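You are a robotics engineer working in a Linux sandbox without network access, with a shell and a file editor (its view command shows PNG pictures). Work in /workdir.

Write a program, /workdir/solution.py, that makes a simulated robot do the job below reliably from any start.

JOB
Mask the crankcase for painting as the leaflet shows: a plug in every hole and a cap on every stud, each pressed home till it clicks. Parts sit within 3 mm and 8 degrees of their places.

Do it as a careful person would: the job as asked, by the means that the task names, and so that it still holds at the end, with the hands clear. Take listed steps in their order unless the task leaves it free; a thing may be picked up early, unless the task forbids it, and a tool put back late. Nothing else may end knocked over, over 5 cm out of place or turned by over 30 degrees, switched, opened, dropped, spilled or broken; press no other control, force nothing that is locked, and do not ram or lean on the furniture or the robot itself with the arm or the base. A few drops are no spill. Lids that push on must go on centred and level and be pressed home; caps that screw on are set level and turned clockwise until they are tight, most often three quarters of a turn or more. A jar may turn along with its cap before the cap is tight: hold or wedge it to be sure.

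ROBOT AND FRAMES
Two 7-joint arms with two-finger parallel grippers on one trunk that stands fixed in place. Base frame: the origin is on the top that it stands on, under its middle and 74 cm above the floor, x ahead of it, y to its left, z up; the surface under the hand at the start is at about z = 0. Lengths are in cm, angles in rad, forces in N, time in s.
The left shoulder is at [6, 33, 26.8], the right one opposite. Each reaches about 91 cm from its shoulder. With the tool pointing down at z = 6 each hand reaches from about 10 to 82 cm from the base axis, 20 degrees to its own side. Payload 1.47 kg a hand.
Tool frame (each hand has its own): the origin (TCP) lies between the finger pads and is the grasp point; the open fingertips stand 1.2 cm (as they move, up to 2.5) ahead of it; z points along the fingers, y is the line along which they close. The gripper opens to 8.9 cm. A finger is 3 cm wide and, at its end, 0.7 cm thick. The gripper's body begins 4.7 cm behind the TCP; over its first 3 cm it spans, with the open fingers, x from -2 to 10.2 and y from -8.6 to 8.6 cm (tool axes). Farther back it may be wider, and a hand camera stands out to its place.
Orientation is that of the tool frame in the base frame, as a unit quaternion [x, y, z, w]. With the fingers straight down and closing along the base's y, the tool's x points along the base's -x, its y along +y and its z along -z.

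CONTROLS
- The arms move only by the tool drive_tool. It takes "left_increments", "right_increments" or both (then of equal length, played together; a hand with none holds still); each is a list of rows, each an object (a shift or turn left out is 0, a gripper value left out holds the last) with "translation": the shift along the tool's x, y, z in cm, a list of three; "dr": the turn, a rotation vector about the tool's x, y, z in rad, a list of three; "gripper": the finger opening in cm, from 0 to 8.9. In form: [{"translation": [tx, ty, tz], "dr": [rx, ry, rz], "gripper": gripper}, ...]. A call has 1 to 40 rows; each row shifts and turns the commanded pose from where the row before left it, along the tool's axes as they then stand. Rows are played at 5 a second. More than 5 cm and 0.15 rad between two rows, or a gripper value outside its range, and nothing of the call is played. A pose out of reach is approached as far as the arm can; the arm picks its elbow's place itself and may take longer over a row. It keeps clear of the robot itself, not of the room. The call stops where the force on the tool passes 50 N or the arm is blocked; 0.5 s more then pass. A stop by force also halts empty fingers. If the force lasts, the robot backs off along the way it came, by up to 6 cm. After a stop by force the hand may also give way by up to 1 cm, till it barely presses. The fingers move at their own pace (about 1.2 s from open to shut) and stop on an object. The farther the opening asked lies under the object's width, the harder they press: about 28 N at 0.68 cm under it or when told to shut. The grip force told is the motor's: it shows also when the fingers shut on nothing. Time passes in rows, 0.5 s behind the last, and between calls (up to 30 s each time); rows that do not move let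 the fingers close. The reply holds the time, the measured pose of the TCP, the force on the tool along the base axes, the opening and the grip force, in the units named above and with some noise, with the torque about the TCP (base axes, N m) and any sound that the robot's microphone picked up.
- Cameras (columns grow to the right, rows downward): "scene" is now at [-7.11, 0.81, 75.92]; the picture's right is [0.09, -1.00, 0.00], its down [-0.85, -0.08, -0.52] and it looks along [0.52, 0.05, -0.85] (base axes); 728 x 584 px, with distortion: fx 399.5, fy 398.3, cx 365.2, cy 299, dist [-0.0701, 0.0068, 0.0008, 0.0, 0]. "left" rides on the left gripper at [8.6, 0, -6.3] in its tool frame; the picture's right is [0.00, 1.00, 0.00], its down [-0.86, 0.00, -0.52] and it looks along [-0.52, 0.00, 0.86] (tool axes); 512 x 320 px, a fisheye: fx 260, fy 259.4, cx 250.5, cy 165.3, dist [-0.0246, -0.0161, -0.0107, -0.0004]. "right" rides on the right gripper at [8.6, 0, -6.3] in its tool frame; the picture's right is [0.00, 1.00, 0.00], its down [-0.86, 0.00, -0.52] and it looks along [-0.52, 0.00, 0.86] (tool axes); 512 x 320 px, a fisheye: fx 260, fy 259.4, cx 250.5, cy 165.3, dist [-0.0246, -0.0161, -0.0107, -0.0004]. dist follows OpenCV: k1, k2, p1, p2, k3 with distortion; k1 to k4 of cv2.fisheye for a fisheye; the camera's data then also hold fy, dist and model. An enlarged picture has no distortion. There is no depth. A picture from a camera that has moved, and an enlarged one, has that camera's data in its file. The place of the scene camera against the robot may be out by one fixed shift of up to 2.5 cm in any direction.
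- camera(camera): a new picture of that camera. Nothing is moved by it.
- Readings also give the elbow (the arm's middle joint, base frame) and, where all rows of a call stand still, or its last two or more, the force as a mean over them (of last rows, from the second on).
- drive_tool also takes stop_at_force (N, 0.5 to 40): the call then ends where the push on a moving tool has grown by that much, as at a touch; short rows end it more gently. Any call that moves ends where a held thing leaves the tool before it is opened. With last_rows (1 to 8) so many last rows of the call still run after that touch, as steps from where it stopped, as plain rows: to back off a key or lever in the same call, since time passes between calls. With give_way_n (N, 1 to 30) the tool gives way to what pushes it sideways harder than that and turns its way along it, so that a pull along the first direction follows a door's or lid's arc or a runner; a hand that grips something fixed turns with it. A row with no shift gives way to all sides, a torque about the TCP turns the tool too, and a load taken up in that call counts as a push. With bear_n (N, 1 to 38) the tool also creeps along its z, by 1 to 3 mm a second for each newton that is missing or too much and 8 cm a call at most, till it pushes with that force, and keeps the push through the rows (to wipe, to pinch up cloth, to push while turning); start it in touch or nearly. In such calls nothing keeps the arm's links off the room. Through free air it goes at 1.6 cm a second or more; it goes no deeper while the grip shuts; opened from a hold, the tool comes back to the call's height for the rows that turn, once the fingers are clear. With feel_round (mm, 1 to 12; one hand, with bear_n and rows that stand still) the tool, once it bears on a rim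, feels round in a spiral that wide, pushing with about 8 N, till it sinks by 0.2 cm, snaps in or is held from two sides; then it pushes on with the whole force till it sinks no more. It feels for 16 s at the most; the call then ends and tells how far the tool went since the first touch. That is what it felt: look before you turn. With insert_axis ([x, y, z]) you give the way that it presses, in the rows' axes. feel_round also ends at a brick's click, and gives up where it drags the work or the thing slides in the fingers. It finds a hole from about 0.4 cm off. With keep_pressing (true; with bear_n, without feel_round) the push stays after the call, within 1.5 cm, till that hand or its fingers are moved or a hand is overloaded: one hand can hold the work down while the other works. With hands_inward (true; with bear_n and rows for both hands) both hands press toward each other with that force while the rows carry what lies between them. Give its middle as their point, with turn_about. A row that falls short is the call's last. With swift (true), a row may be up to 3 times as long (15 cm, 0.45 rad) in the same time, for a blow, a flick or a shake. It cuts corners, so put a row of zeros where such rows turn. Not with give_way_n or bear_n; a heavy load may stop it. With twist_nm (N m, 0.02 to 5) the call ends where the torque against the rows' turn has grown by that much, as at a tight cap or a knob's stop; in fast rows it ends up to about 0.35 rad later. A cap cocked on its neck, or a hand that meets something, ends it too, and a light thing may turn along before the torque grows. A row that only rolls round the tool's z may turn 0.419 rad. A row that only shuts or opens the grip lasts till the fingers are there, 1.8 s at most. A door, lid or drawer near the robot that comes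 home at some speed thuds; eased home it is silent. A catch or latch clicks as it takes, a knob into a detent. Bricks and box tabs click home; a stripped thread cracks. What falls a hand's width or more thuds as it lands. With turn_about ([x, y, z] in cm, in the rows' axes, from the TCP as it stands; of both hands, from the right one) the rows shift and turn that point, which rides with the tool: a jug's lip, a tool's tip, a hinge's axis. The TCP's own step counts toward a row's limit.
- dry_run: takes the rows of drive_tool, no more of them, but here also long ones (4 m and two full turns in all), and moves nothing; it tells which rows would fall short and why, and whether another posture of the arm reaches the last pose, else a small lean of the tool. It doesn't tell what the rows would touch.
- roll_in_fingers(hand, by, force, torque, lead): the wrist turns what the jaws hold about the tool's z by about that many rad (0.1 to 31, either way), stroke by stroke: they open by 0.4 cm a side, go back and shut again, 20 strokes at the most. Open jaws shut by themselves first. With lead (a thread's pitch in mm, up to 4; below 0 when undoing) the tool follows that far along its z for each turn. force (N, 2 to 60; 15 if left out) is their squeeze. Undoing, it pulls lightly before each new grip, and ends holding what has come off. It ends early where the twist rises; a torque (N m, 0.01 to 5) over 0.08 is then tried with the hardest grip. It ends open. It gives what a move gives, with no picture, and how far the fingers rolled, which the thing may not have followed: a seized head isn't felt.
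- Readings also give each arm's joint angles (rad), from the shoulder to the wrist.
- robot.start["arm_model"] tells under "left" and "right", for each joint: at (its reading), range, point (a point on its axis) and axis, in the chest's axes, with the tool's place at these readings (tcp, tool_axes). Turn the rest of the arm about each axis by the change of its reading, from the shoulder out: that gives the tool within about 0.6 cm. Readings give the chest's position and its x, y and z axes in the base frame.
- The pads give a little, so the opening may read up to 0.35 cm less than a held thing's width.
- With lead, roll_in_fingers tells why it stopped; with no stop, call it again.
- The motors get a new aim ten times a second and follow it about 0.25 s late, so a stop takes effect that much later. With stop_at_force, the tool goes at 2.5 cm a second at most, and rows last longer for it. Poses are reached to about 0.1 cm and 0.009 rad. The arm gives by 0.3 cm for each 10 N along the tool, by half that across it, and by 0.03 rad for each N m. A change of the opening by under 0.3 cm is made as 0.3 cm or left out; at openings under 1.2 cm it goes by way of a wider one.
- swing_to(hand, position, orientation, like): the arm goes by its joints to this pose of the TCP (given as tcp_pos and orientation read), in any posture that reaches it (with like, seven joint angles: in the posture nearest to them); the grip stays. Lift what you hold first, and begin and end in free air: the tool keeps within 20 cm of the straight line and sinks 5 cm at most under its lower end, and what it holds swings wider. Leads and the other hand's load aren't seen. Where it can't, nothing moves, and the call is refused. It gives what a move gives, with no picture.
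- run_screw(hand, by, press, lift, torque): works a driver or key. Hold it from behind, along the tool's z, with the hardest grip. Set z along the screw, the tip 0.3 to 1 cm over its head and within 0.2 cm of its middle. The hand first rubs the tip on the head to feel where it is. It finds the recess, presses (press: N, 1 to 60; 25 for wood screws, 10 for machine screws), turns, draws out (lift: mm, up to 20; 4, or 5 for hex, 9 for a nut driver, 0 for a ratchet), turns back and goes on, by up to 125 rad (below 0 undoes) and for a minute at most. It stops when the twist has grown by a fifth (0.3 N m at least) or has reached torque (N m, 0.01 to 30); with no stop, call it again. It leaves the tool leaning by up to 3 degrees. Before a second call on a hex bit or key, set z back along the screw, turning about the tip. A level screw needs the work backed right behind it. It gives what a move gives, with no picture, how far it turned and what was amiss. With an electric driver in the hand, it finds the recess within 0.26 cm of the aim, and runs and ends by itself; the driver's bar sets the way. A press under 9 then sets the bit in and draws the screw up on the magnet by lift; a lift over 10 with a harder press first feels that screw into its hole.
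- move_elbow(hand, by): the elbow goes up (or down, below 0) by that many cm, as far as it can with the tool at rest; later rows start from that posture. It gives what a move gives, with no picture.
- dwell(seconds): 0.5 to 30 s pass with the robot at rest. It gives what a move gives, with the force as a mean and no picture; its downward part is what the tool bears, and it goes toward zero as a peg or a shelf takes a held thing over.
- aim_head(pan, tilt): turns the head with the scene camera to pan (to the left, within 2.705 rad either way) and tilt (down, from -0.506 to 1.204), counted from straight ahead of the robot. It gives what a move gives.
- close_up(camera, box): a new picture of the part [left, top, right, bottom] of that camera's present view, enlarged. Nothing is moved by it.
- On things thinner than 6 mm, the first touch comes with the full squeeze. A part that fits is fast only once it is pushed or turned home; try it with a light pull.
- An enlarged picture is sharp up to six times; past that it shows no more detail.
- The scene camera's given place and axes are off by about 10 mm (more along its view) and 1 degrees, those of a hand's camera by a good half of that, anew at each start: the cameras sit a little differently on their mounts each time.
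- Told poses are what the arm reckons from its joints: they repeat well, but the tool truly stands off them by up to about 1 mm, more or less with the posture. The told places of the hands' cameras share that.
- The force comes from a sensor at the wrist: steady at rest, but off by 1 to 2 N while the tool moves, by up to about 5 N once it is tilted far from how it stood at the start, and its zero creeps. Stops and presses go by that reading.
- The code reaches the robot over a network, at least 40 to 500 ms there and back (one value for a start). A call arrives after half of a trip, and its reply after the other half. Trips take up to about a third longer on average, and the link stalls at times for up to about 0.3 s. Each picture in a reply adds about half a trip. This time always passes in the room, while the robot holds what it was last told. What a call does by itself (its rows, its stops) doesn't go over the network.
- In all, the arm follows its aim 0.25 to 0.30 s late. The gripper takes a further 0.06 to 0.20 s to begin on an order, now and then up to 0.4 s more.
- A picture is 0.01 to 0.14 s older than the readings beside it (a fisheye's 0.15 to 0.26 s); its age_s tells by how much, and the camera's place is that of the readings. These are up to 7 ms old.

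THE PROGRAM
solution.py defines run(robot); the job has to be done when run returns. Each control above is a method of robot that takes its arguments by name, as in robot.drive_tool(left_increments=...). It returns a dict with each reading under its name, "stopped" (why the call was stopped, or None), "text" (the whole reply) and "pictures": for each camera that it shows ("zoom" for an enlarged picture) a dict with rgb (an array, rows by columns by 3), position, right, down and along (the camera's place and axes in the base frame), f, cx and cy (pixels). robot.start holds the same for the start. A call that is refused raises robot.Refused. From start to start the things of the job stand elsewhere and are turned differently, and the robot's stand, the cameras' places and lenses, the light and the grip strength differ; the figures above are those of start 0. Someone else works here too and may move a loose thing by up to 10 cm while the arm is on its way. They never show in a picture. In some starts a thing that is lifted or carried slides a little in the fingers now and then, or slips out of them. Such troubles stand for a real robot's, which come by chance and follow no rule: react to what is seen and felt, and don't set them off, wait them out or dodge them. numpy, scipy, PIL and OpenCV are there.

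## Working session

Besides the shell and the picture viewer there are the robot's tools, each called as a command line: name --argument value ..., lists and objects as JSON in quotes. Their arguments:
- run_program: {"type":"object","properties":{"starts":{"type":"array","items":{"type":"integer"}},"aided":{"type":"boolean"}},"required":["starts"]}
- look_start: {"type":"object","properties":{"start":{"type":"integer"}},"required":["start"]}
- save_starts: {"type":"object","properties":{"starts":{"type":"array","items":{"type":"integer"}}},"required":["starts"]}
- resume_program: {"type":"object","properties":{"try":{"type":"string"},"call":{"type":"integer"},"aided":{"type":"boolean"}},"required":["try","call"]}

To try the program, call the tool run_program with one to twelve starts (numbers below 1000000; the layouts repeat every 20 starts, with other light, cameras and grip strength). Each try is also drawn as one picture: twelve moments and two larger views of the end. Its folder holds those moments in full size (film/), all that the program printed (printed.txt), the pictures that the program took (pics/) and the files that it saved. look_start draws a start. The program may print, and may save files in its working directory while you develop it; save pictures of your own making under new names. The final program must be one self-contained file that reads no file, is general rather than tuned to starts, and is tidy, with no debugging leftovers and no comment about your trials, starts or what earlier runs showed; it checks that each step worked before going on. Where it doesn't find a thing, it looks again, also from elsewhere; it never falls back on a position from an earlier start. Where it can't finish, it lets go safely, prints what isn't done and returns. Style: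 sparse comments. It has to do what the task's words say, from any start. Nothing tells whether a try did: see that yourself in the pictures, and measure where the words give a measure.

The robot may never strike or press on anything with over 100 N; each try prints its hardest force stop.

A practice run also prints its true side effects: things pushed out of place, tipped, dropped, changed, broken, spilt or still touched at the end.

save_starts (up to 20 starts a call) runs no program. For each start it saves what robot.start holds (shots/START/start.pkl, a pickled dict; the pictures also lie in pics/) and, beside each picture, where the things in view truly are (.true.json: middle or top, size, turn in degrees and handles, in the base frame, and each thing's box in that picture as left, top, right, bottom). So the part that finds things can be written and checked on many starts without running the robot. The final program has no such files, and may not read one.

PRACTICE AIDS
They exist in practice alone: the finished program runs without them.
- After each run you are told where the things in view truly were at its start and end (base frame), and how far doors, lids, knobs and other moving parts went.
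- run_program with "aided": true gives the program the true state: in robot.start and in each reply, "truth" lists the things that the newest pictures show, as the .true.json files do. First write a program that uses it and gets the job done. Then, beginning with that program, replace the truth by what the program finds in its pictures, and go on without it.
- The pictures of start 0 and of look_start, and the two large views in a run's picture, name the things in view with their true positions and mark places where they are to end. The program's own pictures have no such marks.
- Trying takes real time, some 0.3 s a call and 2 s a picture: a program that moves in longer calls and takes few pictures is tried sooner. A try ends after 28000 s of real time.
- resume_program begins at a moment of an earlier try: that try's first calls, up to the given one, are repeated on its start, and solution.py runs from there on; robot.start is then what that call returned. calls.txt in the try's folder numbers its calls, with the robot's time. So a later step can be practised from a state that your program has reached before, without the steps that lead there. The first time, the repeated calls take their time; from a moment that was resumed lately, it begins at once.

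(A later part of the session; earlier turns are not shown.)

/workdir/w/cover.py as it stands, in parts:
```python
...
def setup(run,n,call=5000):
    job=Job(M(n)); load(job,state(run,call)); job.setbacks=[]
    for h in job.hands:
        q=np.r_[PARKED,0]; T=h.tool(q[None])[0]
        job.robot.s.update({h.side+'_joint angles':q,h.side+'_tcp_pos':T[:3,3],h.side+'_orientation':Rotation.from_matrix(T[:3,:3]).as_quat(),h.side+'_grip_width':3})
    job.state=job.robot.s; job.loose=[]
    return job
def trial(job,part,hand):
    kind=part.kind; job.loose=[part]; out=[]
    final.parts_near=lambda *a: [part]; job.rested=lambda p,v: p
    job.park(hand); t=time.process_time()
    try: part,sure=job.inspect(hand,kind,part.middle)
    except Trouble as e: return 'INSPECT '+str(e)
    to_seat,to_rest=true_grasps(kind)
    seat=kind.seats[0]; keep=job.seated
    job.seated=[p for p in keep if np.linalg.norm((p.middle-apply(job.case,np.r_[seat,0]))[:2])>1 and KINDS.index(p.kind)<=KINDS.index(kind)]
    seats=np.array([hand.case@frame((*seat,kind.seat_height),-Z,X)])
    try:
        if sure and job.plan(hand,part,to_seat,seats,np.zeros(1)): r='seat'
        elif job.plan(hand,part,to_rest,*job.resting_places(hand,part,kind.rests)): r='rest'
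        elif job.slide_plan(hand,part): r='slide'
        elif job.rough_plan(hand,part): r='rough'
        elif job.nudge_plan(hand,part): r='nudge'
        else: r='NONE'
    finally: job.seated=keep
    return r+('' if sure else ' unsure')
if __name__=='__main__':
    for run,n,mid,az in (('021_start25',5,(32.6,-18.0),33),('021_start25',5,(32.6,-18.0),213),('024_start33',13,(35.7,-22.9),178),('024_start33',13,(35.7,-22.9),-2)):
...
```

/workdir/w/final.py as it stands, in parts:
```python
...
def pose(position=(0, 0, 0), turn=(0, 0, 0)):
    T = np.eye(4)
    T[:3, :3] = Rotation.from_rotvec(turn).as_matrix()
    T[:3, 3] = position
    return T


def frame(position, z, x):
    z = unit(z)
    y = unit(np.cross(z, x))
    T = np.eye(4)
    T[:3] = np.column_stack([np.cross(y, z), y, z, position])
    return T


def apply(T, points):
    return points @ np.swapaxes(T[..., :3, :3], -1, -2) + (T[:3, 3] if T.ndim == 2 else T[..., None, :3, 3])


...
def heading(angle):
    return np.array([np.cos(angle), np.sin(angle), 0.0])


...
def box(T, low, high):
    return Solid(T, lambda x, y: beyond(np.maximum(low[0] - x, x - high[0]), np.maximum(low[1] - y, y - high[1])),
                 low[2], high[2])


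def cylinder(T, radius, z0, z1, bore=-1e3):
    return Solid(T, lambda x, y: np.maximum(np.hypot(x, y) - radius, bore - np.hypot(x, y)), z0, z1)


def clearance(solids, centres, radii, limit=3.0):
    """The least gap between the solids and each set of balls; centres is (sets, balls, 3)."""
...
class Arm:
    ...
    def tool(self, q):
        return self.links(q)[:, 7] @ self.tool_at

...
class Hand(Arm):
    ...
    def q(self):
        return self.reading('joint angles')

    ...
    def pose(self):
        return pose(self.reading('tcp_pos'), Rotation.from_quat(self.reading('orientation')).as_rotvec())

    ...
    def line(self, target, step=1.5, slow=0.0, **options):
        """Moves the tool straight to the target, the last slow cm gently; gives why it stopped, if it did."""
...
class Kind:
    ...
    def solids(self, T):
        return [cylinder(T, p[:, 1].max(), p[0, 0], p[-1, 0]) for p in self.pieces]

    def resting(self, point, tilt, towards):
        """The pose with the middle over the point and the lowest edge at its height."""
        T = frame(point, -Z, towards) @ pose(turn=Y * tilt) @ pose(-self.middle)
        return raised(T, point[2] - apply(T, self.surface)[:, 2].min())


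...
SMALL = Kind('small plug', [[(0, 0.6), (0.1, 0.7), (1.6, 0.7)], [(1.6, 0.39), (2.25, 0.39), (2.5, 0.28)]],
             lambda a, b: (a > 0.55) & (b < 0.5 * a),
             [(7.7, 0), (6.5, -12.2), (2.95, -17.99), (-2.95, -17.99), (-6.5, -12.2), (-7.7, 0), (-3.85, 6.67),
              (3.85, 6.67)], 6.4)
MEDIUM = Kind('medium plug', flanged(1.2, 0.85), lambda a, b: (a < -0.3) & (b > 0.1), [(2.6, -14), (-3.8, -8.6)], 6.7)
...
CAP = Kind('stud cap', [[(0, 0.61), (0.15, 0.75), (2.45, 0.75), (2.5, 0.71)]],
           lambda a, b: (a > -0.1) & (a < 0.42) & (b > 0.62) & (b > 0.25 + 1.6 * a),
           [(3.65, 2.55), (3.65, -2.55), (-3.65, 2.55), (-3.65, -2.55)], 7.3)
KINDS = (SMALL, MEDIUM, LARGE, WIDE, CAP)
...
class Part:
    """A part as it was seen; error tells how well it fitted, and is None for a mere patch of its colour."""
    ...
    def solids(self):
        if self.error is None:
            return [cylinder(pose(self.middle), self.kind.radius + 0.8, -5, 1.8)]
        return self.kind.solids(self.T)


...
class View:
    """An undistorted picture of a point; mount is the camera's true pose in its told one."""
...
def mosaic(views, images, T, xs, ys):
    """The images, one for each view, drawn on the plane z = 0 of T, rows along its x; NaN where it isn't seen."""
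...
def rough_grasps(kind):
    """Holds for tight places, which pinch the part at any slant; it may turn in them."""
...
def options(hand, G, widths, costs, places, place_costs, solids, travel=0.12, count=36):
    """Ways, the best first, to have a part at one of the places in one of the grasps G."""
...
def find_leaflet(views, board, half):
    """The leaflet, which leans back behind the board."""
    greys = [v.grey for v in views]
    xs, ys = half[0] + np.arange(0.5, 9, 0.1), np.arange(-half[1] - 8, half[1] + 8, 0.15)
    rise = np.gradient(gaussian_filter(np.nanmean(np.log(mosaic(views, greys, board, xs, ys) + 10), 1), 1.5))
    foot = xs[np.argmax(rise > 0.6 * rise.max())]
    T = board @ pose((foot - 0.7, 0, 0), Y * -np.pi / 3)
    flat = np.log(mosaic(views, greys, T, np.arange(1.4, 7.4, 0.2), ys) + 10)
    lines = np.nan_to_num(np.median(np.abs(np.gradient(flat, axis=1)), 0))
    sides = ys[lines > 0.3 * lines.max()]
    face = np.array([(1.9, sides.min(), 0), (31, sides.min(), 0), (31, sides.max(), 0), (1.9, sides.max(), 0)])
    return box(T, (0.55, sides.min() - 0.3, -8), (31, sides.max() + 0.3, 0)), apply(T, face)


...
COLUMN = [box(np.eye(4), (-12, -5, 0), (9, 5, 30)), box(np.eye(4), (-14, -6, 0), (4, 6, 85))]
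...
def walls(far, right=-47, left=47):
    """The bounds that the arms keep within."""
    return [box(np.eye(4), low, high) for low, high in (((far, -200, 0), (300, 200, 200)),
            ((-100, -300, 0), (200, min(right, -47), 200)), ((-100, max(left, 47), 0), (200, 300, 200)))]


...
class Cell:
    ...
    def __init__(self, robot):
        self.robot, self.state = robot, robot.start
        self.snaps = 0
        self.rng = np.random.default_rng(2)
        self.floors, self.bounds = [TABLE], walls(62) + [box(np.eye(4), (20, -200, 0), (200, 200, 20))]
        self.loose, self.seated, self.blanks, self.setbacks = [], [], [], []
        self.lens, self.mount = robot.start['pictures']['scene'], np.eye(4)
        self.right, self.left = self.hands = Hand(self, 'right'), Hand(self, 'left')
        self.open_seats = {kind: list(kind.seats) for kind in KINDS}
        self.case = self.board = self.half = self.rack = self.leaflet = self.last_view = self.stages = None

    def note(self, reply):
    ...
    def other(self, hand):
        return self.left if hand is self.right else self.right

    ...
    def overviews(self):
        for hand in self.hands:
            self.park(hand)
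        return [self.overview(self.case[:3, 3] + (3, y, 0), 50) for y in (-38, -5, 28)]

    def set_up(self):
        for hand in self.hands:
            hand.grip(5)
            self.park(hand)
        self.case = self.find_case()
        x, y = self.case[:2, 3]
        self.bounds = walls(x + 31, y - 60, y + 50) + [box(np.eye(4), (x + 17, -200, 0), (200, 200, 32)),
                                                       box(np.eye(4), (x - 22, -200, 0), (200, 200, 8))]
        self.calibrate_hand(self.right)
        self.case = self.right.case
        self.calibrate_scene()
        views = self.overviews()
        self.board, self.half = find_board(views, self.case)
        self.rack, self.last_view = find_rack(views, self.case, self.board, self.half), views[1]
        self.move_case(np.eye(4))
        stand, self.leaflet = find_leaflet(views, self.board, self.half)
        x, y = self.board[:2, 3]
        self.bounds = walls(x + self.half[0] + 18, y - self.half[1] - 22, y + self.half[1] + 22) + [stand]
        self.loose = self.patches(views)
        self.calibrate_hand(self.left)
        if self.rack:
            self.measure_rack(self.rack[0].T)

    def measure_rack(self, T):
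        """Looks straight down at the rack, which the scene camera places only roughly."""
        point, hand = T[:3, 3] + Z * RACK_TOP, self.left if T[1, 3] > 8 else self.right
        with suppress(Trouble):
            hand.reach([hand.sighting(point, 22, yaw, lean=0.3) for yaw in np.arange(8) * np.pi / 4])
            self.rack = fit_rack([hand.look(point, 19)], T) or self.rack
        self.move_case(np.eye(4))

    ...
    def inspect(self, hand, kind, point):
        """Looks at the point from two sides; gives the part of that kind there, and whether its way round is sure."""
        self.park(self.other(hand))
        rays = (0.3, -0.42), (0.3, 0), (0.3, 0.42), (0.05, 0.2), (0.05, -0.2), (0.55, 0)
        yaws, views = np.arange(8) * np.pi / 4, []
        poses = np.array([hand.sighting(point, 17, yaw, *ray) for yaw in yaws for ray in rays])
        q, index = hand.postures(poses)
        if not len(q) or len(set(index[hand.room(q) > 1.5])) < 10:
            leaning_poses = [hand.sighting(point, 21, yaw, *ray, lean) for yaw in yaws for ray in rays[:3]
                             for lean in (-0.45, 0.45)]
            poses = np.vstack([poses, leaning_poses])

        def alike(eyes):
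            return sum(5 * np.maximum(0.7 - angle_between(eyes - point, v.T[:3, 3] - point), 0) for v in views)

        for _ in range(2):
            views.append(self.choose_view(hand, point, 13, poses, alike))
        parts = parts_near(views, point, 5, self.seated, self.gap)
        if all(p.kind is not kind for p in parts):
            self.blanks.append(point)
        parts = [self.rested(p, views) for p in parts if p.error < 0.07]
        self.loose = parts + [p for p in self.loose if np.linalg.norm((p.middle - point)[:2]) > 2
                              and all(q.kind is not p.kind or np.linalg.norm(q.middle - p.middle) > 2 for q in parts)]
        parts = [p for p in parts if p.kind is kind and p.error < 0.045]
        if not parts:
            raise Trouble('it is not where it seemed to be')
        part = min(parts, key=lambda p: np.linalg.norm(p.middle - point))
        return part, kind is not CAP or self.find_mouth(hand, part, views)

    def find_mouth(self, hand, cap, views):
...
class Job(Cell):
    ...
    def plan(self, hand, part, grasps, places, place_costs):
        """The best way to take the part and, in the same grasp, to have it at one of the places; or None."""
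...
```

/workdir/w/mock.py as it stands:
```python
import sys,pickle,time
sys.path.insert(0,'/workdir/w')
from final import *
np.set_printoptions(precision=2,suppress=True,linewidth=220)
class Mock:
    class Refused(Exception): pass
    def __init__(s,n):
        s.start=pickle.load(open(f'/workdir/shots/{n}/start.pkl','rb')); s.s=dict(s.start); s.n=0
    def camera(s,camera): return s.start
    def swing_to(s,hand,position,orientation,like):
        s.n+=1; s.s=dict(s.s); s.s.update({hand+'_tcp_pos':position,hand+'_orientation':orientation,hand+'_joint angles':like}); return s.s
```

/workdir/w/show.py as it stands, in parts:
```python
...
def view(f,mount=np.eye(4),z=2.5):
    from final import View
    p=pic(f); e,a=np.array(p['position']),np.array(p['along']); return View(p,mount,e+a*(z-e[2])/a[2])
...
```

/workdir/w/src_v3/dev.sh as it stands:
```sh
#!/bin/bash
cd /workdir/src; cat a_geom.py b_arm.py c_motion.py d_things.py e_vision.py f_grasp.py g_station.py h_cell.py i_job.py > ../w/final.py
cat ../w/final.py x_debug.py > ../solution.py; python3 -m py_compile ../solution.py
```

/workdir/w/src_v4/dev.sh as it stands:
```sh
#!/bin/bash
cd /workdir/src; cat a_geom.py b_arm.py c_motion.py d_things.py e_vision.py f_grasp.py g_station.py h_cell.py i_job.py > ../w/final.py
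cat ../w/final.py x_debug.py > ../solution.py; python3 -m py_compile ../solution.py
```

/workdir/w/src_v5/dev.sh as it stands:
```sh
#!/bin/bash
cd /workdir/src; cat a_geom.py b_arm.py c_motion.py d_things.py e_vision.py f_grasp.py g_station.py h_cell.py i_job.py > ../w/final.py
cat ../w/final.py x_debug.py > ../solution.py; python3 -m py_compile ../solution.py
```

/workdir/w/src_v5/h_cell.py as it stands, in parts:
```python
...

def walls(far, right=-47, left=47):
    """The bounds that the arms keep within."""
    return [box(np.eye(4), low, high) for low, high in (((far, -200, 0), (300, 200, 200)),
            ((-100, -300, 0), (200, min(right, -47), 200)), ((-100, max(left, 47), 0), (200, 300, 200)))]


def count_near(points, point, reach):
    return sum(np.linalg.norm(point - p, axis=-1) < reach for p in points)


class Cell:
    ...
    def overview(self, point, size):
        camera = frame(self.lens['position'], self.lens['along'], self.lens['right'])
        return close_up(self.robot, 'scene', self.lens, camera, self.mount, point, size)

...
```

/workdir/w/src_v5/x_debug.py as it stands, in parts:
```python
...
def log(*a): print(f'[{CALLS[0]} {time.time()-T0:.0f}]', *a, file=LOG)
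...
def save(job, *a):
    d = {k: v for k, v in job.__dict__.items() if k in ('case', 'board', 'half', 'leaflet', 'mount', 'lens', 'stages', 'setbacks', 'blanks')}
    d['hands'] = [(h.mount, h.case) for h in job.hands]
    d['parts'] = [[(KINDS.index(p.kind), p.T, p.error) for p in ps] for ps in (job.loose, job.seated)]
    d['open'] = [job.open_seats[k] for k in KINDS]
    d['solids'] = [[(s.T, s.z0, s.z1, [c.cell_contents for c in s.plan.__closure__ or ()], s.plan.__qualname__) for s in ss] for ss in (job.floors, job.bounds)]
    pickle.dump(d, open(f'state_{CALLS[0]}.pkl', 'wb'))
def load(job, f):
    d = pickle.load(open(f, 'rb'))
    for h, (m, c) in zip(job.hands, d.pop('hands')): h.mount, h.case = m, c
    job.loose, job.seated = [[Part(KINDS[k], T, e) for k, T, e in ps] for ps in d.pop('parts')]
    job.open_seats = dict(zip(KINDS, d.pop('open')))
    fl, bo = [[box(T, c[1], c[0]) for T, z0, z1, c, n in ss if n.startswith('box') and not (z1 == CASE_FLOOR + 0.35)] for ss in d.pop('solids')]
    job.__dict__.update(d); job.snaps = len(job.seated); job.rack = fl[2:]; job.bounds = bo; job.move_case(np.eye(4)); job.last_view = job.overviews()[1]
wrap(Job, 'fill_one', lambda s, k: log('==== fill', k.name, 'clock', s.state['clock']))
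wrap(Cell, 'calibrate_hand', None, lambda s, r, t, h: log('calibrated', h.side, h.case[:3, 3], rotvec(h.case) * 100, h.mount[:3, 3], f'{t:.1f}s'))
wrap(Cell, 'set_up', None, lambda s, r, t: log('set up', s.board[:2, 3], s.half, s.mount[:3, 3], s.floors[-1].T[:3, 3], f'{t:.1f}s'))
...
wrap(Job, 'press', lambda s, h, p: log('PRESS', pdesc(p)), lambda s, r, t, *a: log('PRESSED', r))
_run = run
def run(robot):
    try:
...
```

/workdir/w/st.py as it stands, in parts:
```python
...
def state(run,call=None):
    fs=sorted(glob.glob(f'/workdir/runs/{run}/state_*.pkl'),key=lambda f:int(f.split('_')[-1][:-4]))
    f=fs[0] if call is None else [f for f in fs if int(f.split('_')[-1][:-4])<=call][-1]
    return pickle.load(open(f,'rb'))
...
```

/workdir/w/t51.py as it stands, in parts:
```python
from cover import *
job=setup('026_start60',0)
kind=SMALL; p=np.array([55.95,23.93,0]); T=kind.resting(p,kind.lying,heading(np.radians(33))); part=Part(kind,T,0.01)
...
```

View /workdir/w/m.png

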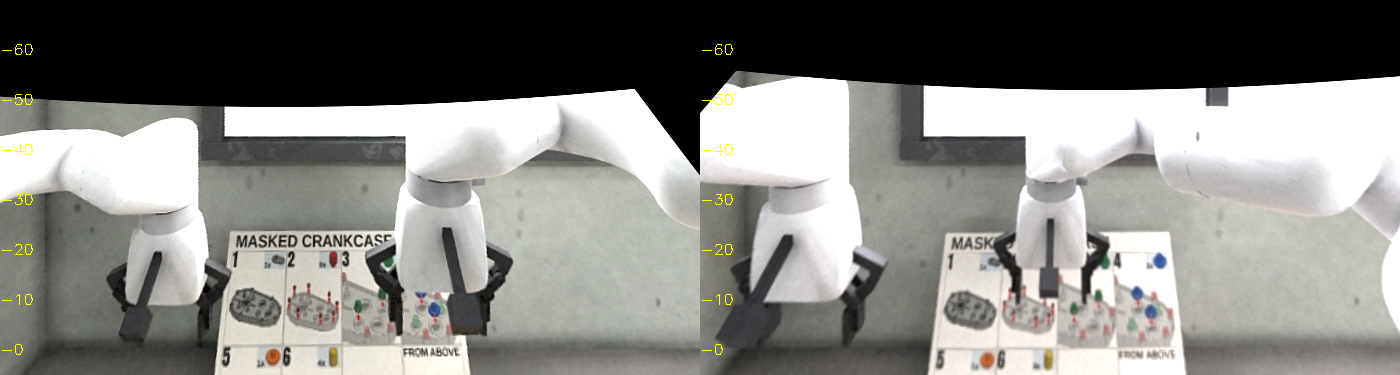

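```bash
cd /workdir/src; python3 - <<'E'
s=open('h_cell.py').read()
s=s.replace("""        self.case = self.board = self.half = self.rack = self.leaflet = self.last_view = self.stages = None
""","""        self.case = self.board = self.half = self.rack = self.leaflet = None
        self.extent = self.last_view = self.stages = None
""")
s=s.replace("""        x, y = self.board[:2, 3]
        self.bounds = walls(x + self.half[0] + 18, y - self.half[1] - 22, y + self.half[1] + 22) + [stand]
""","""        (_, right), (far, left) = self.board[:2, 3] + np.outer((-1, 1), self.half + (18, 22))
        self.extent = far, right, left
        self.bounds = walls(*self.extent) + [box(np.eye(4), (far, -200, 30), (300, 200, 200)), stand]
""")
s=s.replace("""    def measure_rack(self, T):""","""    def widen(self, part):
        \"\"\"Moves the bounds out to a part that has rolled past them.\"\"\"
        (far, right, left), (x, y, _) = self.extent, apply(part.T, part.kind.surface).T
        self.extent = max(far, x.max()), min(right, y.min()), max(left, y.max())
        self.bounds[:3] = walls(*self.extent)

    def measure_rack(self, T):""")
s=s.replace("""        part = min(parts, key=lambda p: np.linalg.norm(p.middle - point))
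""","""        part = min(parts, key=lambda p: np.linalg.norm(p.middle - point))
        self.widen(part)
""")
open('h_cell.py','w').write(s)
s=open('g_station.py').read()
s=s.replace("sides.min() - 0.3, -8)","sides.min() - 0.3, -25)")
open('g_station.py','w').write(s)
s=open('x_debug.py').read()
s=s.replace("'setbacks', 'blanks')}","'setbacks', 'blanks', 'extent')}")
s=s.replace("job.last_view = job.overviews()[1]\n","job.last_view = job.overviews()[1]\n    if 'extent' not in d: rebound(job, bo[-1])\n")
s=s.replace("def load(job, f):","""def rebound(job, stand):
    (_, right), (far, left) = job.board[:2, 3] + np.outer((-1, 1), job.half + (18, 22)); job.extent = far, right, left
    hi, lo = [c.cell_contents for c in stand.plan.__closure__]
    job.bounds = walls(*job.extent) + [box(np.eye(4), (far, -200, 30), (300, 200, 200)), box(stand.T, (lo[0], lo[1], -25), hi)]
def load(job, f):""")
open('x_debug.py','w').write(s)
E
./dev.sh; cp ../w/src_v5/../final.py /tmp/new_final.py; cd ../w
python3 - <<'E'
s=open('cover.py').read()
s=s.replace("def trial(job,part,hand):\n","""def rebound(job):
    stand=job.bounds[-1]
    (_, right), (far, left) = job.board[:2, 3] + np.outer((-1, 1), job.half + (18, 22)); job.extent = far, right, left
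    hi, lo = [c.cell_contents for c in stand.plan.__closure__]
    job.bounds = walls(*job.extent) + [box(np.eye(4), (far, -200, 30), (300, 200, 200)), box(stand.T, (lo[0], lo[1], -25), hi)]
def trial(job,part,hand):
    rebound(job)
""")
s=s.replace("    job.state=job.robot.s; job.loose=[]\n","    job.state=job.robot.s; job.loose=[]; rebound(job)\n")
open('cover.py','w').write(s)
E
cat > cover4.py <<'E'
from cover import *
RUNS=[('029_start67',7),('029_start66',6),('029_start68',8),('029_start69',9),('029_start72',12),('026_start60',0)]
def go(a):
    seed,count=a; rng=np.random.default_rng(seed); run,n=RUNS[seed%len(RUNS)]; job=setup(run,n); out=[]
    allseated=job.seated; b=job.board[:2,3]
    for k in range(count):
        rebound(job)
        kind=KINDS[rng.choice([0,0,0,1,2,3,4,4])]
        job.seated=[p for p in allseated if KINDS.index(p.kind)<=KINDS.index(kind)]
        zone=rng.choice(sys.argv[3].split(','))
        real=walls(b[0]+37.7,-190,b[1]+61)+job.floors+[job.bounds[-1]]+COLUMN+[cylinder(pose(h.points[0]),7,-30,8) for h in job.hands]
        for _ in range(3000):
            l={'back':(37.7-rng.uniform(0,6),rng.uniform(-55,55)),'left':(rng.uniform(-15,36),61-rng.uniform(0,6)),'right':(rng.uniform(-20,36),rng.uniform(-70,-52)),
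               'front':(rng.uniform(-32,-16),rng.uniform(-55,55)),'mid':(rng.uniform(-16,32),rng.uniform(-55,55))}[zone]
            if (np.abs(l)<job.half+5).all() and zone=='mid': continue
            p=apply(job.board,np.r_[l,0])
            tilt=kind.lying if kind in (SMALL,CAP) else rng.choice([0,kind.lying])
            T=kind.resting(p,tilt,heading(rng.uniform(0,7))); part=Part(kind,T,0.01); job.loose=[]
            if clearance(real,apply(T,kind.surface)[None],np.zeros(len(kind.surface)))[0]>-0.02: break
        else: continue
        if k==0 and run=='029_start67' and 'back' in sys.argv[3]: kind=MEDIUM; p=np.array([65.9,35.8,0]); l=p[:2]-b; T=kind.resting(p,kind.lying,heading(0)); zone='real'
        hand=job.left if p[1]>14 else job.right; res=[]
        for h in (hand,job.other(hand)):
            res.append(trial(job,Part(kind,T.copy(),0.01),h))
            if 'NONE' not in res[-1] and 'INSPECT' not in res[-1]: break
        out.append((str(zone),kind.name,run,Part(kind,T).middle,round(np.degrees(Part(kind,T).tilt)),round(np.degrees(np.arctan2(T[1,2],T[0,2]))),np.array(l),res,T))
    return out
if __name__=='__main__':
    R=sum(Pool(2).map(go,[(s,int(sys.argv[2])) for s in range(int(sys.argv[1]),int(sys.argv[1])+6)],1),[])
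    pickle.dump(R,open(f'cover4_{sys.argv[1]}.pkl','wb'))
    import collections
    for k,v in sorted(collections.Counter((r[0],' / '.join(r[7])) for r in R).items()): print(k,v)
    for r in sorted(R,key=lambda r:r[0]):
        if len(r[7])>1 or 'unsure' in r[7][0] or r[0]=='real': print(*r[:8])
E
export OMP_NUM_THREADS=1; time python3 cover4.py 0 30 back,back,left,right,front,mid
```

```text
('back', 'INSPECT out of reach / INSPECT out of reach') 5
('back', 'NONE / INSPECT out of reach') 15
('back', 'NONE / NONE') 4
('back', 'NONE / NONE unsure') 1
('back', 'NONE unsure / INSPECT out of reach') 1
('back', 'nudge') 27
('back', 'rest') 1
('back', 'rough') 10
('front', 'INSPECT out of reach / INSPECT out of reach') 5
('front', 'NONE / INSPECT out of reach') 2
('front', 'NONE / NONE') 3
('front', 'rest') 11
('front', 'rough') 7
('front', 'seat') 8
('left', 'INSPECT out of reach / INSPECT out of reach') 1
('left', 'NONE / INSPECT out of reach') 5
('left', 'NONE / nudge') 1
('left', 'nudge') 10
('left', 'rest') 1
('left', 'rough') 2
('mid', 'rest') 16
('mid', 'rough') 2
('mid', 'seat') 9
('real', 'nudge') 1
('right', 'INSPECT out of reach / INSPECT out of reach') 15
('right', 'NONE / INSPECT out of reach') 6
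('right', 'nudge') 5
('right', 'rest') 1
('right', 'rough') 2
('right', 'seat') 3
back medium plug 029_start67 [ 66.8  -50.02   1.4 ] 0 0 [ 35.37 -48.08] ['NONE', 'INSPECT out of reach']
back small plug 029_start67 [ 66.99 -32.43   0.7 ] 90 -127 [ 35.56 -30.49] ['NONE', 'INSPECT out of reach']
back stud cap 029_start66 [ 71.34 -33.92   0.75] 90 -107 [ 35.04 -31.98] ['NONE', 'INSPECT out of reach']
back stud cap 029_start66 [ 72.5  -45.89   0.75] 90 110 [ 36.2  -43.95] ['NONE', 'INSPECT out of reach']
back large plug 029_start66 [ 70.92 -28.26   1.4 ] 0 0 [ 34.62 -26.32] ['NONE', 'INSPECT out of reach']
back stud cap 029_start68 [72.21 22.58  0.75] 90 60 [35.91 34.56] ['NONE', 'NONE']
back small plug 029_start68 [69.74 14.25  0.7 ] 90 -152 [33.44 26.23] ['NONE', 'NONE']
back stud cap 029_start68 [ 69.6  -37.81   0.75] 90 26 [ 33.3  -25.83] ['NONE', 'INSPECT out of reach']
back small plug 029_start68 [72.66 21.36  0.7 ] 90 -47 [36.36 33.35] ['NONE', 'NONE']
back stud cap 029_start68 [71.19 22.28  0.75] 90 -124 [34.89 34.27] ['NONE', 'NONE']
back stud cap 029_start69 [ 65.25 -34.33   0.75] 90 -56 [ 33.92 -22.2 ] ['INSPECT out of reach', 'INSPECT out of reach']
back medium plug 029_start69 [65.98 34.23  1.4 ] 0 0 [34.42 46.36] ['NONE', 'INSPECT out of reach']
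back stud cap 029_start69 [ 67.53 -42.66   0.75] 90 -79 [ 36.22 -30.53] ['NONE unsure', 'INSPECT out of reach']
back stud cap 029_start69 [ 64.17 -64.95   0.75] 90 -147 [ 32.94 -52.83] ['NONE', 'INSPECT out of reach']
back stud cap 029_start69 [64.75 36.38  0.75] 90 94 [33.18 48.5 ] ['NONE', 'NONE unsure']
back wide plug 029_start69 [ 66.04 -66.69   1.4 ] 0 0 [ 34.82 -54.56] ['INSPECT out of reach', 'INSPECT out of reach']
back medium plug 029_start72 [66.05 53.15  1.09] 107 94 [34.7  50.16] ['NONE', 'INSPECT out of reach']
back stud cap 026_start60 [ 72.1  -35.65   0.75] 90 95 [ 35.8  -38.61] ['NONE', 'INSPECT out of reach']
back stud cap 026_start60 [ 71.35 -49.28   0.75] 90 8 [ 35.05 -52.24] ['INSPECT out of reach', 'INSPECT out of reach']
back medium plug 026_start60 [69.55 26.42  1.4 ] 0 0 [33.25 23.47] ['NONE', 'INSPECT out of reach']
back small plug 026_start60 [ 72.64 -22.95   0.7 ] 90 38 [ 36.34 -25.9 ] ['INSPECT out of reach', 'INSPECT out of reach']
back wide plug 026_start60 [70.81 57.45  1.4 ] 0 0 [34.51 54.5 ] ['INSPECT out of reach', 'INSPECT out of reach']
back stud cap 026_start60 [71.34 43.63  0.75] 90 -107 [35.04 40.68] ['NONE', 'INSPECT out of reach']
back medium plug 026_start60 [70.61 36.16  1.4 ] 0 0 [34.31 33.21] ['NONE', 'INSPECT out of reach']
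back small plug 026_start60 [70.64 31.22  0.7 ] 90 42 [34.34 28.26] ['NONE', 'INSPECT out of reach']
back medium plug 026_start60 [ 71.28 -45.83   1.4 ] 0 0 [ 34.98 -48.78] ['NONE', 'INSPECT out of reach']
front small plug 029_start67 [ 5.73 52.19  0.7 ] 90 -123 [-25.69  54.12] ['INSPECT out of reach', 'INSPECT out of reach']
front small plug 029_start66 [14.28 28.49  0.7 ] 90 16 [-22.02  30.44] ['NONE', 'NONE']
front stud cap 029_start68 [ 5.35 24.24  0.75] 90 -43 [-30.95  36.23] ['NONE', 'INSPECT out of reach']
front small plug 029_start69 [ 13.08 -29.71   0.7 ] 90 -63 [-18.27 -17.75] ['NONE', 'NONE']
front stud cap 029_start69 [13.99 37.57  0.75] 90 16 [-17.57  49.53] ['NONE', 'NONE']
front stud cap 029_start69 [ 1.22 12.3   0.75] 90 46 [-30.27  24.22] ['INSPECT out of reach', 'INSPECT out of reach']
front medium plug 029_start72 [  7.37 -41.67   1.09] 107 69 [-23.98 -44.66] ['INSPECT out of reach', 'INSPECT out of reach']
front stud cap 029_start72 [  0.05 -26.34   0.75] 90 -177 [-31.3  -29.33] ['NONE', 'INSPECT out of reach']
front wide plug 029_start72 [  7.13 -46.67   1.4 ] 0 0 [-24.22 -49.67] ['INSPECT out of reach', 'INSPECT out of reach']
front wide plug 026_start60 [  5.02 -46.68   1.46] 136 174 [-31.28 -49.64] ['INSPECT out of reach', 'INSPECT out of reach']
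left small plug 029_start66 [56.56 57.99  0.7 ] 90 153 [20.26 59.93] ['NONE', 'INSPECT out of reach']
left small plug 029_start69 [27.06 44.55  0.7 ] 90 -167 [-4.53 56.55] ['NONE', 'nudge']
left stud cap 029_start72 [61.76 60.86  0.75] 90 33 [30.41 57.87] ['INSPECT out of reach', 'INSPECT out of reach']
left medium plug 029_start72 [36.35 62.82  1.4 ] 0 0 [ 5.   59.82] ['NONE', 'INSPECT out of reach']
left medium plug 026_start60 [44.18 61.27  1.4 ] 0 0 [ 7.88 58.32] ['NONE', 'INSPECT out of reach']
left medium plug 026_start60 [54.11 62.55  1.4 ] 0 0 [17.81 59.6 ] ['NONE', 'INSPECT out of reach']
left small plug 026_start60 [59.76 61.83  0.7 ] 90 0 [23.46 58.88] ['NONE', 'INSPECT out of reach']
real medium plug 029_start67 [65.9  35.8   1.09] 107 0 [34.47 37.73] ['nudge']
right small plug 029_start67 [ 34.08 -68.36   0.7 ] 90 80 [  2.65 -66.43] ['INSPECT out of reach', 'INSPECT out of reach']
right small plug 029_start67 [ 20.17 -59.13   0.7 ] 90 -134 [-11.26 -57.19] ['NONE', 'INSPECT out of reach']
right large plug 029_start67 [ 18.25 -70.56   1.4 ] 0 0 [-13.17 -68.62] ['INSPECT out of reach', 'INSPECT out of reach']
right wide plug 029_start66 [ 49.5  -67.26   1.4 ] 0 0 [ 13.2  -65.32] ['INSPECT out of reach', 'INSPECT out of reach']
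right large plug 029_start66 [ 65.89 -60.06   1.4 ] 0 0 [ 29.59 -58.11] ['INSPECT out of reach', 'INSPECT out of reach']
right stud cap 029_start66 [ 25.06 -65.     0.75] 90 -174 [-11.24 -63.06] ['INSPECT out of reach', 'INSPECT out of reach']
right small plug 029_start66 [ 60.64 -59.79   0.7 ] 90 34 [ 24.34 -57.84] ['NONE', 'INSPECT out of reach']
right stud cap 029_start68 [ 50.87 -72.87   0.75] 90 17 [ 14.57 -60.88] ['NONE', 'INSPECT out of reach']
right small plug 029_start68 [ 51.38 -69.51   0.7 ] 90 -132 [ 15.08 -57.53] ['NONE', 'INSPECT out of reach']
right large plug 029_start68 [ 16.92 -78.47   1.33] 122 81 [-19.38 -66.49] ['INSPECT out of reach', 'INSPECT out of reach']
right small plug 029_start69 [ 42.25 -78.48   0.7 ] 90 -50 [ 11.07 -66.43] ['INSPECT out of reach', 'INSPECT out of reach']
right small plug 029_start69 [ 63.37 -77.73   0.7 ] 90 -145 [ 32.18 -65.61] ['INSPECT out of reach', 'INSPECT out of reach']
right medium plug 029_start72 [ 33.85 -59.46   1.4 ] 0 0 [  2.5  -62.45] ['INSPECT out of reach', 'INSPECT out of reach']
right small plug 029_start72 [ 59.87 -56.91   0.7 ] 90 22 [ 28.52 -59.91] ['INSPECT out of reach', 'INSPECT out of reach']
right small plug 029_start72 [ 19.33 -57.85   0.7 ] 90 -121 [-12.02 -60.84] ['INSPECT out of reach', 'INSPECT out of reach']
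right large plug 029_start72 [ 24.39 -66.94   1.4 ] 0 0 [ -6.96 -69.94] ['INSPECT out of reach', 'INSPECT out of reach']
right large plug 029_start72 [ 13.81 -50.69   1.33] 122 -61 [-17.54 -53.68] ['NONE', 'INSPECT out of reach']
right stud cap 029_start72 [ 22.44 -55.27   0.75] 90 -75 [ -8.91 -58.26] ['INSPECT out of reach', 'INSPECT out of reach']
right small plug 029_start72 [ 37.06 -54.85   0.7 ] 90 -120 [  5.71 -57.84] ['NONE', 'INSPECT out of reach']
right wide plug 029_start72 [ 54.71 -66.5    1.4 ] 0 0 [ 23.36 -69.5 ] ['INSPECT out of reach', 'INSPECT out of reach']
right large plug 026_start60 [ 41.64 -61.54   1.4 ] 0 0 [  5.34 -64.5 ] ['INSPECT out of reach', 'INSPECT out of reach']
real	6m49.845s
user	10m48.847s
sys	1m19.264s
```

```bash
cd /workdir/w; python3 - <<'E'
s=open('cover.py').read()
a=s.index("def rebound(job):"); b=s.index("def trial(")
s=s[:a]+'''def rebound(job):
    stand=job.bounds[-1]; x,y=job.board[:2,3]
    job.extent = far, right, left = x+37.2, y-80, y+60.5
    hi, lo = [c.cell_contents for c in stand.plan.__closure__]
    job.bounds = walls(*job.extent) + [box(np.eye(4), (far-3, -200, 22), (300, 200, 200)), box(np.eye(4), (-100, left-2.5, 22), (200, 300, 200)), box(stand.T, (lo[0], lo[1], -25), hi)]
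'''+s[b:]
open('cover.py','w').write(s)
E
export OMP_NUM_THREADS=1; time python3 cover4.py 0 24 back,back,left,right
```

```text
('back', 'INSPECT out of reach / INSPECT out of reach') 4
('back', 'NONE / INSPECT out of reach') 3
('back', 'NONE / NONE') 1
('back', 'nudge') 11
('back', 'nudge unsure') 1
('back', 'rest') 20
('back', 'rough') 16
('back', 'seat') 6
('left', 'INSPECT out of reach / INSPECT out of reach') 2
('left', 'INSPECT out of reach / NONE') 1
('left', 'NONE / NONE') 2
('left', 'nudge') 9
('left', 'rest') 6
('left', 'rough') 8
('left', 'seat') 3
('real', 'nudge') 1
('right', 'rest') 22
('right', 'rough') 1
('right', 'seat') 27
back small plug 029_start67 [67.69 39.48  0.7 ] 90 80 [36.26 41.41] ['NONE', 'INSPECT out of reach']
back stud cap 029_start67 [67.06 52.51  0.75] 90 -15 [35.63 54.44] ['INSPECT out of reach', 'INSPECT out of reach']
back stud cap 029_start68 [72.21 22.58  0.75] 90 60 [35.91 34.56] ['NONE', 'NONE']
back small plug 029_start68 [71.65 13.15  0.7 ] 90 -71 [35.35 25.13] ['INSPECT out of reach', 'INSPECT out of reach']
back stud cap 029_start69 [ 65.25 -34.33   0.75] 90 -56 [ 33.92 -22.2 ] ['nudge unsure']
back large plug 029_start69 [67.19 12.85  1.4 ] 0 0 [35.7  24.98] ['INSPECT out of reach', 'INSPECT out of reach']
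back small plug 029_start69 [67.69 35.25  0.7 ] 90 106 [36.12 47.39] ['NONE', 'INSPECT out of reach']
back stud cap 029_start72 [ 64.3  -21.41   0.75] 90 151 [ 32.95 -24.4 ] ['NONE', 'INSPECT out of reach']
back medium plug 026_start60 [ 71.28 -21.87   1.09] 107 15 [ 34.98 -24.82] ['INSPECT out of reach', 'INSPECT out of reach']
left medium plug 029_start66 [69.68 57.19  1.09] 107 132 [33.38 59.13] ['INSPECT out of reach', 'INSPECT out of reach']
left large plug 029_start66 [64.2  56.72  1.4 ] 0 0 [27.9  58.66] ['INSPECT out of reach', 'INSPECT out of reach']
left small plug 029_start68 [24.57 47.91  0.7 ] 90 32 [-11.73  59.89] ['NONE', 'NONE']
left small plug 029_start69 [44.89 47.75  0.7 ] 90 8 [13.29 59.81] ['NONE', 'NONE']
left small plug 029_start69 [22.89 47.56  0.7 ] 90 34 [-8.71 59.54] ['INSPECT out of reach', 'NONE']
real medium plug 029_start67 [65.9  35.8   1.09] 107 0 [34.47 37.73] ['nudge']
real	3m52.540s
user	6m12.164s
sys	0m33.286s
```

```bash
cd /workdir/w; cat > t53.py <<'E'
from cover import *
job=setup('029_start67',7); h=job.left
job.seated=[q for q in job.seated if q.kind is SMALL]
from show import files,view
d=state('029_start67')
for az in range(0,360,45):
    kind=MEDIUM; T=kind.resting(np.array([65.9,35.8,0]),kind.lying,heading(np.radians(az))); part=Part(kind,T,0.01)
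    print(az,trial(job,part,h))
part=Part(kind,kind.resting(np.array([65.9,35.8,0]),kind.lying,heading(0)),0.01); job.loose=[part]
g=rough_grasps(kind); solids=job.solids(part); T=frame(part.T[:3, 3], part.T[:3, 2], Z + 0.01 * X)
ar=final.arm_room
def spy(hand,tools,travel):
    r=ar(hand,tools,travel); print('arm_room',len(tools),len(r),np.round(tools[:,:3,2].mean(0),2),np.round(tools[:,0,2].max(),2)); return r
final.arm_room=spy
o=options(h,g.G,g.width,g.cost,T[None],np.zeros(1),solids); print(len(o),len(g.G))
for x in o[:5]: print(x.cost,x.tool[:3,2],x.tool[:3,1])
E
export OMP_NUM_THREADS=1; time python3 t53.py
```

```text
0 nudge
45 rough
90 rough
135 rough
180 rest
225 rough
270 rough
315 rough
arm_room 36 0 [ 0.54 -0.   -0.78] 0.86
arm_room 36 0 [ 0.55 -0.   -0.75] 0.86
0 22067
real	0m39.242s
user	0m36.702s
sys	0m2.488s
```

```bash
cd /workdir/w; cat mock.py | head -50; cat > t54.py <<'E'
from st import *
import os
def und(d):
    L=d['lens']; f=L['f']*1.5; W=1400; c=W/2
    u,v=np.meshgrid(np.arange(W),np.arange(W)); nn=np.stack([u-c,v-c],-1)/f; k=L['dist']; r2=(nn**2).sum(-1,keepdims=True)
    U=(nn*(1+k[0]*r2+k[1]*r2**2)*[L['f'],L['fy']]+[L['cx'],L['cy']]).astype(np.float32)
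    return View(dict(L,rgb=cv2.remap(L['rgb'],U[...,0],U[...,1],cv2.INTER_CUBIC),f=f,cx=c,cy=c),d['mount'],np.zeros(3))
canvas=np.full((900,1500,3),255,np.uint8)
for r in sorted(glob.glob('../runs/02[469]_start*')):
    d=state(os.path.basename(r)); v=und(d); B=d['board']; h=d['half']
    xs=np.arange(8,42,.1)
    for j,(T,ys) in enumerate(((B@pose((h[0],-36,0)),np.arange(-7,7,.3)),(B@pose((20,h[1],0),Z*np.pi/2),np.arange(-10,10,.3)),(B@pose((20,-h[1],0),-Z*np.pi/2),np.arange(-10,10,.3)))):
        for i,im in enumerate((v.ratios[1]-v.ratios[0],np.log(v.grey+4)*.3)):
            p=np.median(mosaic([v],[im],T,xs,ys),1); p=p-np.median(p[:40])
            pts=np.c_[j*500+(xs-8)*14,i*450+225-p*1000].astype(np.int32); cv2.polylines(canvas,[pts],False,(200,0,0),1)
for j in range(3):
    for x in range(10,42,5): cv2.line(canvas,(j*500+(x-8)*14,0),(j*500+(x-8)*14,900),(200,200,200)); cv2.putText(canvas,str(x),(j*500+(x-8)*14,440),0,.5,(0,0,0))
for y in range(25,900,50): cv2.line(canvas,(0,y),(1500,y),(225,225,225))
cv2.imwrite('m.png',canvas)
E
python3 t54.py
```

```text
import sys,pickle,time
sys.path.insert(0,'/workdir/w')
from final import *
np.set_printoptions(precision=2,suppress=True,linewidth=220)
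class Mock:
    class Refused(Exception): pass
    def __init__(s,n):
        s.start=pickle.load(open(f'/workdir/shots/{n}/start.pkl','rb')); s.s=dict(s.start); s.n=0
    def camera(s,camera): return s.start
    def swing_to(s,hand,position,orientation,like):
        s.n+=1; s.s=dict(s.s); s.s.update({hand+'_tcp_pos':position,hand+'_orientation':orientation,hand+'_joint angles':like}); return s.s
```

View /workdir/w/m.png

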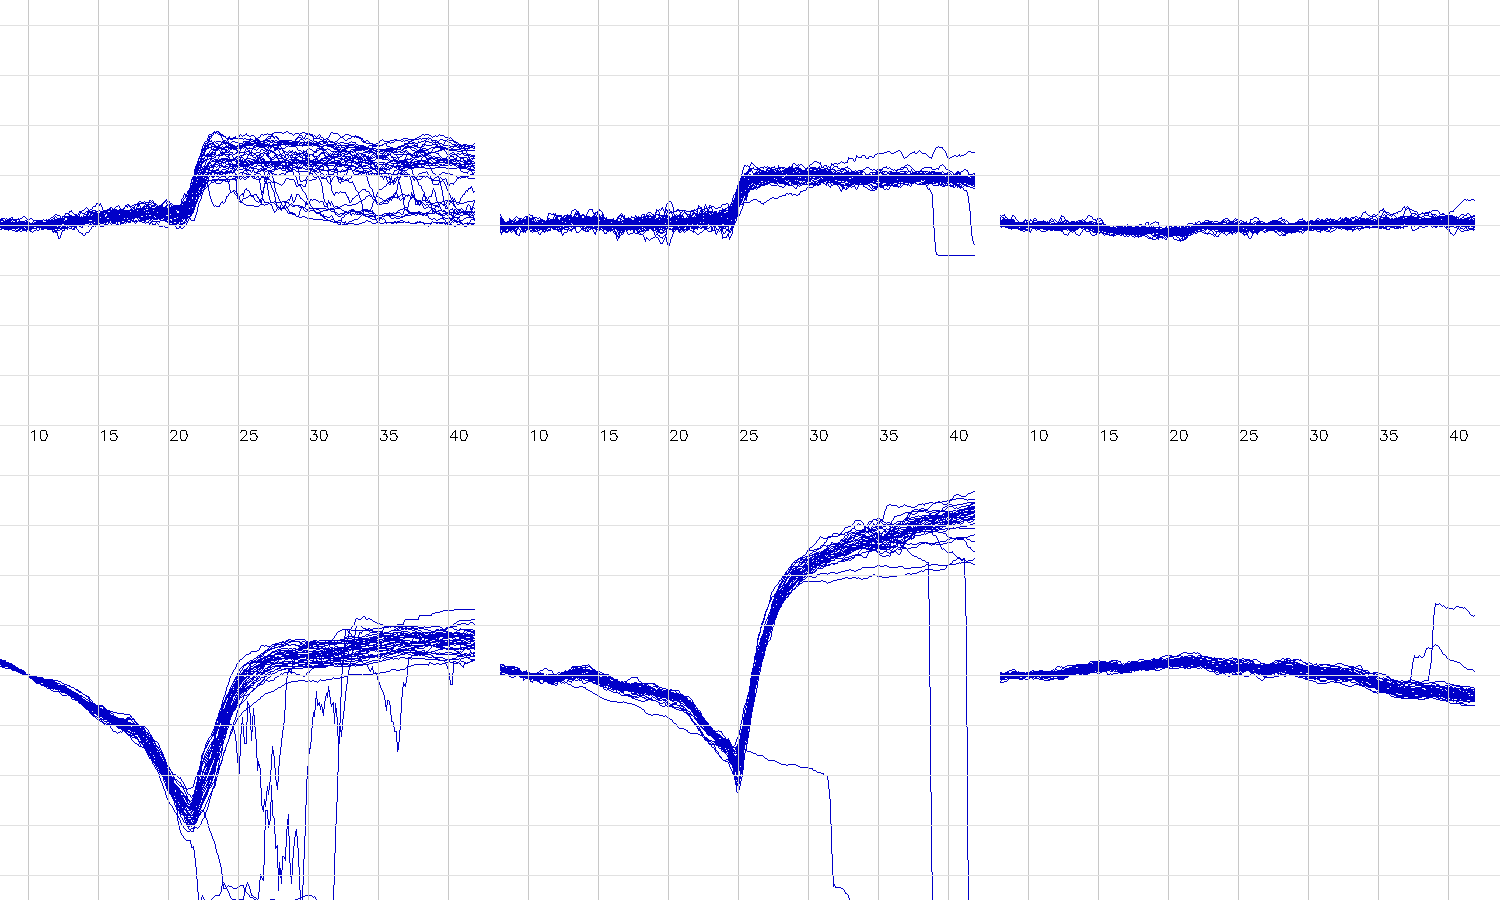

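```bash
cd /workdir/src; cp ../w/src_v5/h_cell.py h_cell.py; python3 - <<'E'
s=open('h_cell.py').read()
a=s.index("def walls("); b=s.index("def count_near")
s=s[:a]+'''def walls(far, right=-47, left=47, above=0):
    """The bounds that the arms keep within, from that height up."""
    return [box(np.eye(4), (*low, above), (*high, 200)) for low, high in (
        ((far, -200), (300, 200)), ((-100, -300), (200, min(right, -47))), ((-100, max(left, 47)), (200, 300)))]


'''+s[b:]
s=s.replace("""        x, y = self.board[:2, 3]
        self.bounds = walls(x + self.half[0] + 18, y - self.half[1] - 22, y + self.half[1] + 22) + [stand]
""","""        self.bounds = self.find_walls() + [stand]
""")
s=s.replace("""    def measure_rack(self, T):""","""    def find_walls(self):
        \"\"\"The bounds where the bare table ends; only near the table may the hands come close to them.\"\"\"
        ends = []
        for corner, yaw in (((1, -1), 0), ((1.2, -1), -np.pi / 2), ((1.2, 1), np.pi / 2)):
            T = self.board @ pose((*self.half * corner, 0), Z * yaw)
            ends.append(apply(T, X * max(table_end(self.overview(apply(T, 25 * X), 50), T), 21)))
        ends, inward = np.array([ends[0][0], ends[1][1], ends[2][1]]), np.array([-1, 1, -1])
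        return walls(*ends + 0.4 * inward) + walls(*ends + 3.3 * inward, above=22)

    def measure_rack(self, T):""")
open('h_cell.py','w').write(s)
s=open('g_station.py').read()
s=s.rstrip('\n')+'''


def table_end(view, T):
    """How far along the x of T the table reaches: to a change of hue, or to the depth of a corner's shadow."""
    xs, ys = np.arange(8, 42, 0.1), np.arange(-8, 8, 0.3)
    hue, shade = (gaussian_filter(np.median(mosaic([view], [image], T, xs, ys), 1), 2)
                  for image in (view.ratios[1] - view.ratios[0], np.log(view.grey + 4)))
    bare = (np.abs(hue - hue[:40].mean()) < 0.035) & ((shade > shade[0] - 0.2) | (np.gradient(shade, 0.1) < 0.04))
    return xs[-1 if bare.all() else bare.argmin()]


'''
open('g_station.py','w').write(s)
s=open('x_debug.py').read()
a=s.index("def rebound("); b=s.index("def load(")
s=s[:a]+s[b:]
s=s.replace("    if 'extent' not in d: rebound(job, bo[-1])\n","    job.bounds = job.find_walls() + bo[-1:]\n").replace(", 'extent')}",")}")
s=s.replace("_run = run\n","""_te = table_end
def table_end(view, T):
    r = _te(view, T); log('WALL', round(r, 1)); return r
_run = run
""")
open('x_debug.py','w').write(s)
E
./dev.sh; cd ../w; cat > t55.py <<'E'
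exec(open('t54.py').read().split('canvas=')[0])
R=[]
for r in sorted(glob.glob('../runs/02[469]_start*')):
    d=state(os.path.basename(r)); v=und(d); B=d['board']; h=d['half']
    R.append([table_end(v,B@pose((*h*c,0),Z*yaw)) for c,yaw in (((1, -1), 0), ((1.2, -1), -np.pi / 2), ((1.2, 1), np.pi / 2))])
for c in np.array(R).T: print(np.sort(c).round(1))
E
python3 t55.py
```

```text
[21.6 21.6 21.6 21.6 21.6 21.6 21.7 21.7 21.7 21.7 21.7 21.7 21.7 21.7 21.7 21.7 21.8 21.8 21.8 21.8 21.8 21.8 21.8 21.8 21.8 21.8 21.8 21.9 21.9 21.9 21.9 21.9 21.9 21.9 21.9 22. ]
[41.9 41.9 41.9 41.9 41.9 41.9 41.9 41.9 41.9 41.9 41.9 41.9 41.9 41.9 41.9 41.9 41.9 41.9 41.9 41.9 41.9 41.9 41.9 41.9 41.9 41.9 41.9 41.9 41.9 41.9 41.9 41.9 41.9 41.9 41.9 41.9]
[24.7 24.8 24.8 24.8 24.8 24.8 24.9 24.9 24.9 24.9 24.9 24.9 24.9 24.9 24.9 24.9 24.9 24.9 24.9 25.  25.  25.  25.  25.  25.  25.  25.  25.  25.  25.  25.  25.  25.1 25.1 25.1 29.9]
```

```bash
cd /workdir/w; sed -i 's/hue\[:40\].mean()) < 0.035/hue[:40].mean()) < 0.02/' ../src/g_station.py; ../src/dev.sh; python3 t55.py;  sed -i 's/hue\[:40\].mean()) < 0.02)/hue[:40].mean()) < 0.025)/' ../src/g_station.py; ../src/dev.sh; python3 t55.py
```

```text
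[17.2 18.  18.4 20.8 21.  21.1 21.1 21.1 21.2 21.2 21.2 21.3 21.3 21.4 21.4 21.5 21.6 21.6 21.6 21.6 21.6 21.6 21.6 21.7 21.7 21.7 21.7 21.8 21.8 21.8 21.8 21.8 21.8 21.9 21.9 21.9]
[40.9 41.9 41.9 41.9 41.9 41.9 41.9 41.9 41.9 41.9 41.9 41.9 41.9 41.9 41.9 41.9 41.9 41.9 41.9 41.9 41.9 41.9 41.9 41.9 41.9 41.9 41.9 41.9 41.9 41.9 41.9 41.9 41.9 41.9 41.9 41.9]
[23.9 24.6 24.7 24.7 24.7 24.7 24.8 24.8 24.8 24.8 24.8 24.8 24.8 24.8 24.8 24.8 24.8 24.8 24.9 24.9 24.9 24.9 24.9 24.9 24.9 24.9 24.9 24.9 24.9 24.9 25.  25.  25.  25.  25.  25.1]
[21.2 21.3 21.4 21.4 21.4 21.4 21.5 21.5 21.5 21.5 21.5 21.5 21.5 21.6 21.6 21.6 21.6 21.7 21.7 21.7 21.7 21.8 21.8 21.8 21.8 21.8 21.8 21.8 21.8 21.8 21.9 21.9 21.9 21.9 21.9 21.9]
[41.9 41.9 41.9 41.9 41.9 41.9 41.9 41.9 41.9 41.9 41.9 41.9 41.9 41.9 41.9 41.9 41.9 41.9 41.9 41.9 41.9 41.9 41.9 41.9 41.9 41.9 41.9 41.9 41.9 41.9 41.9 41.9 41.9 41.9 41.9 41.9]
[24.7 24.8 24.8 24.8 24.8 24.8 24.8 24.9 24.9 24.9 24.9 24.9 24.9 24.9 24.9 24.9 24.9 24.9 24.9 24.9 24.9 24.9 24.9 25.  25.  25.  25.  25.  25.  25.  25.  25.  25.  25.1 25.1 26. ]
```

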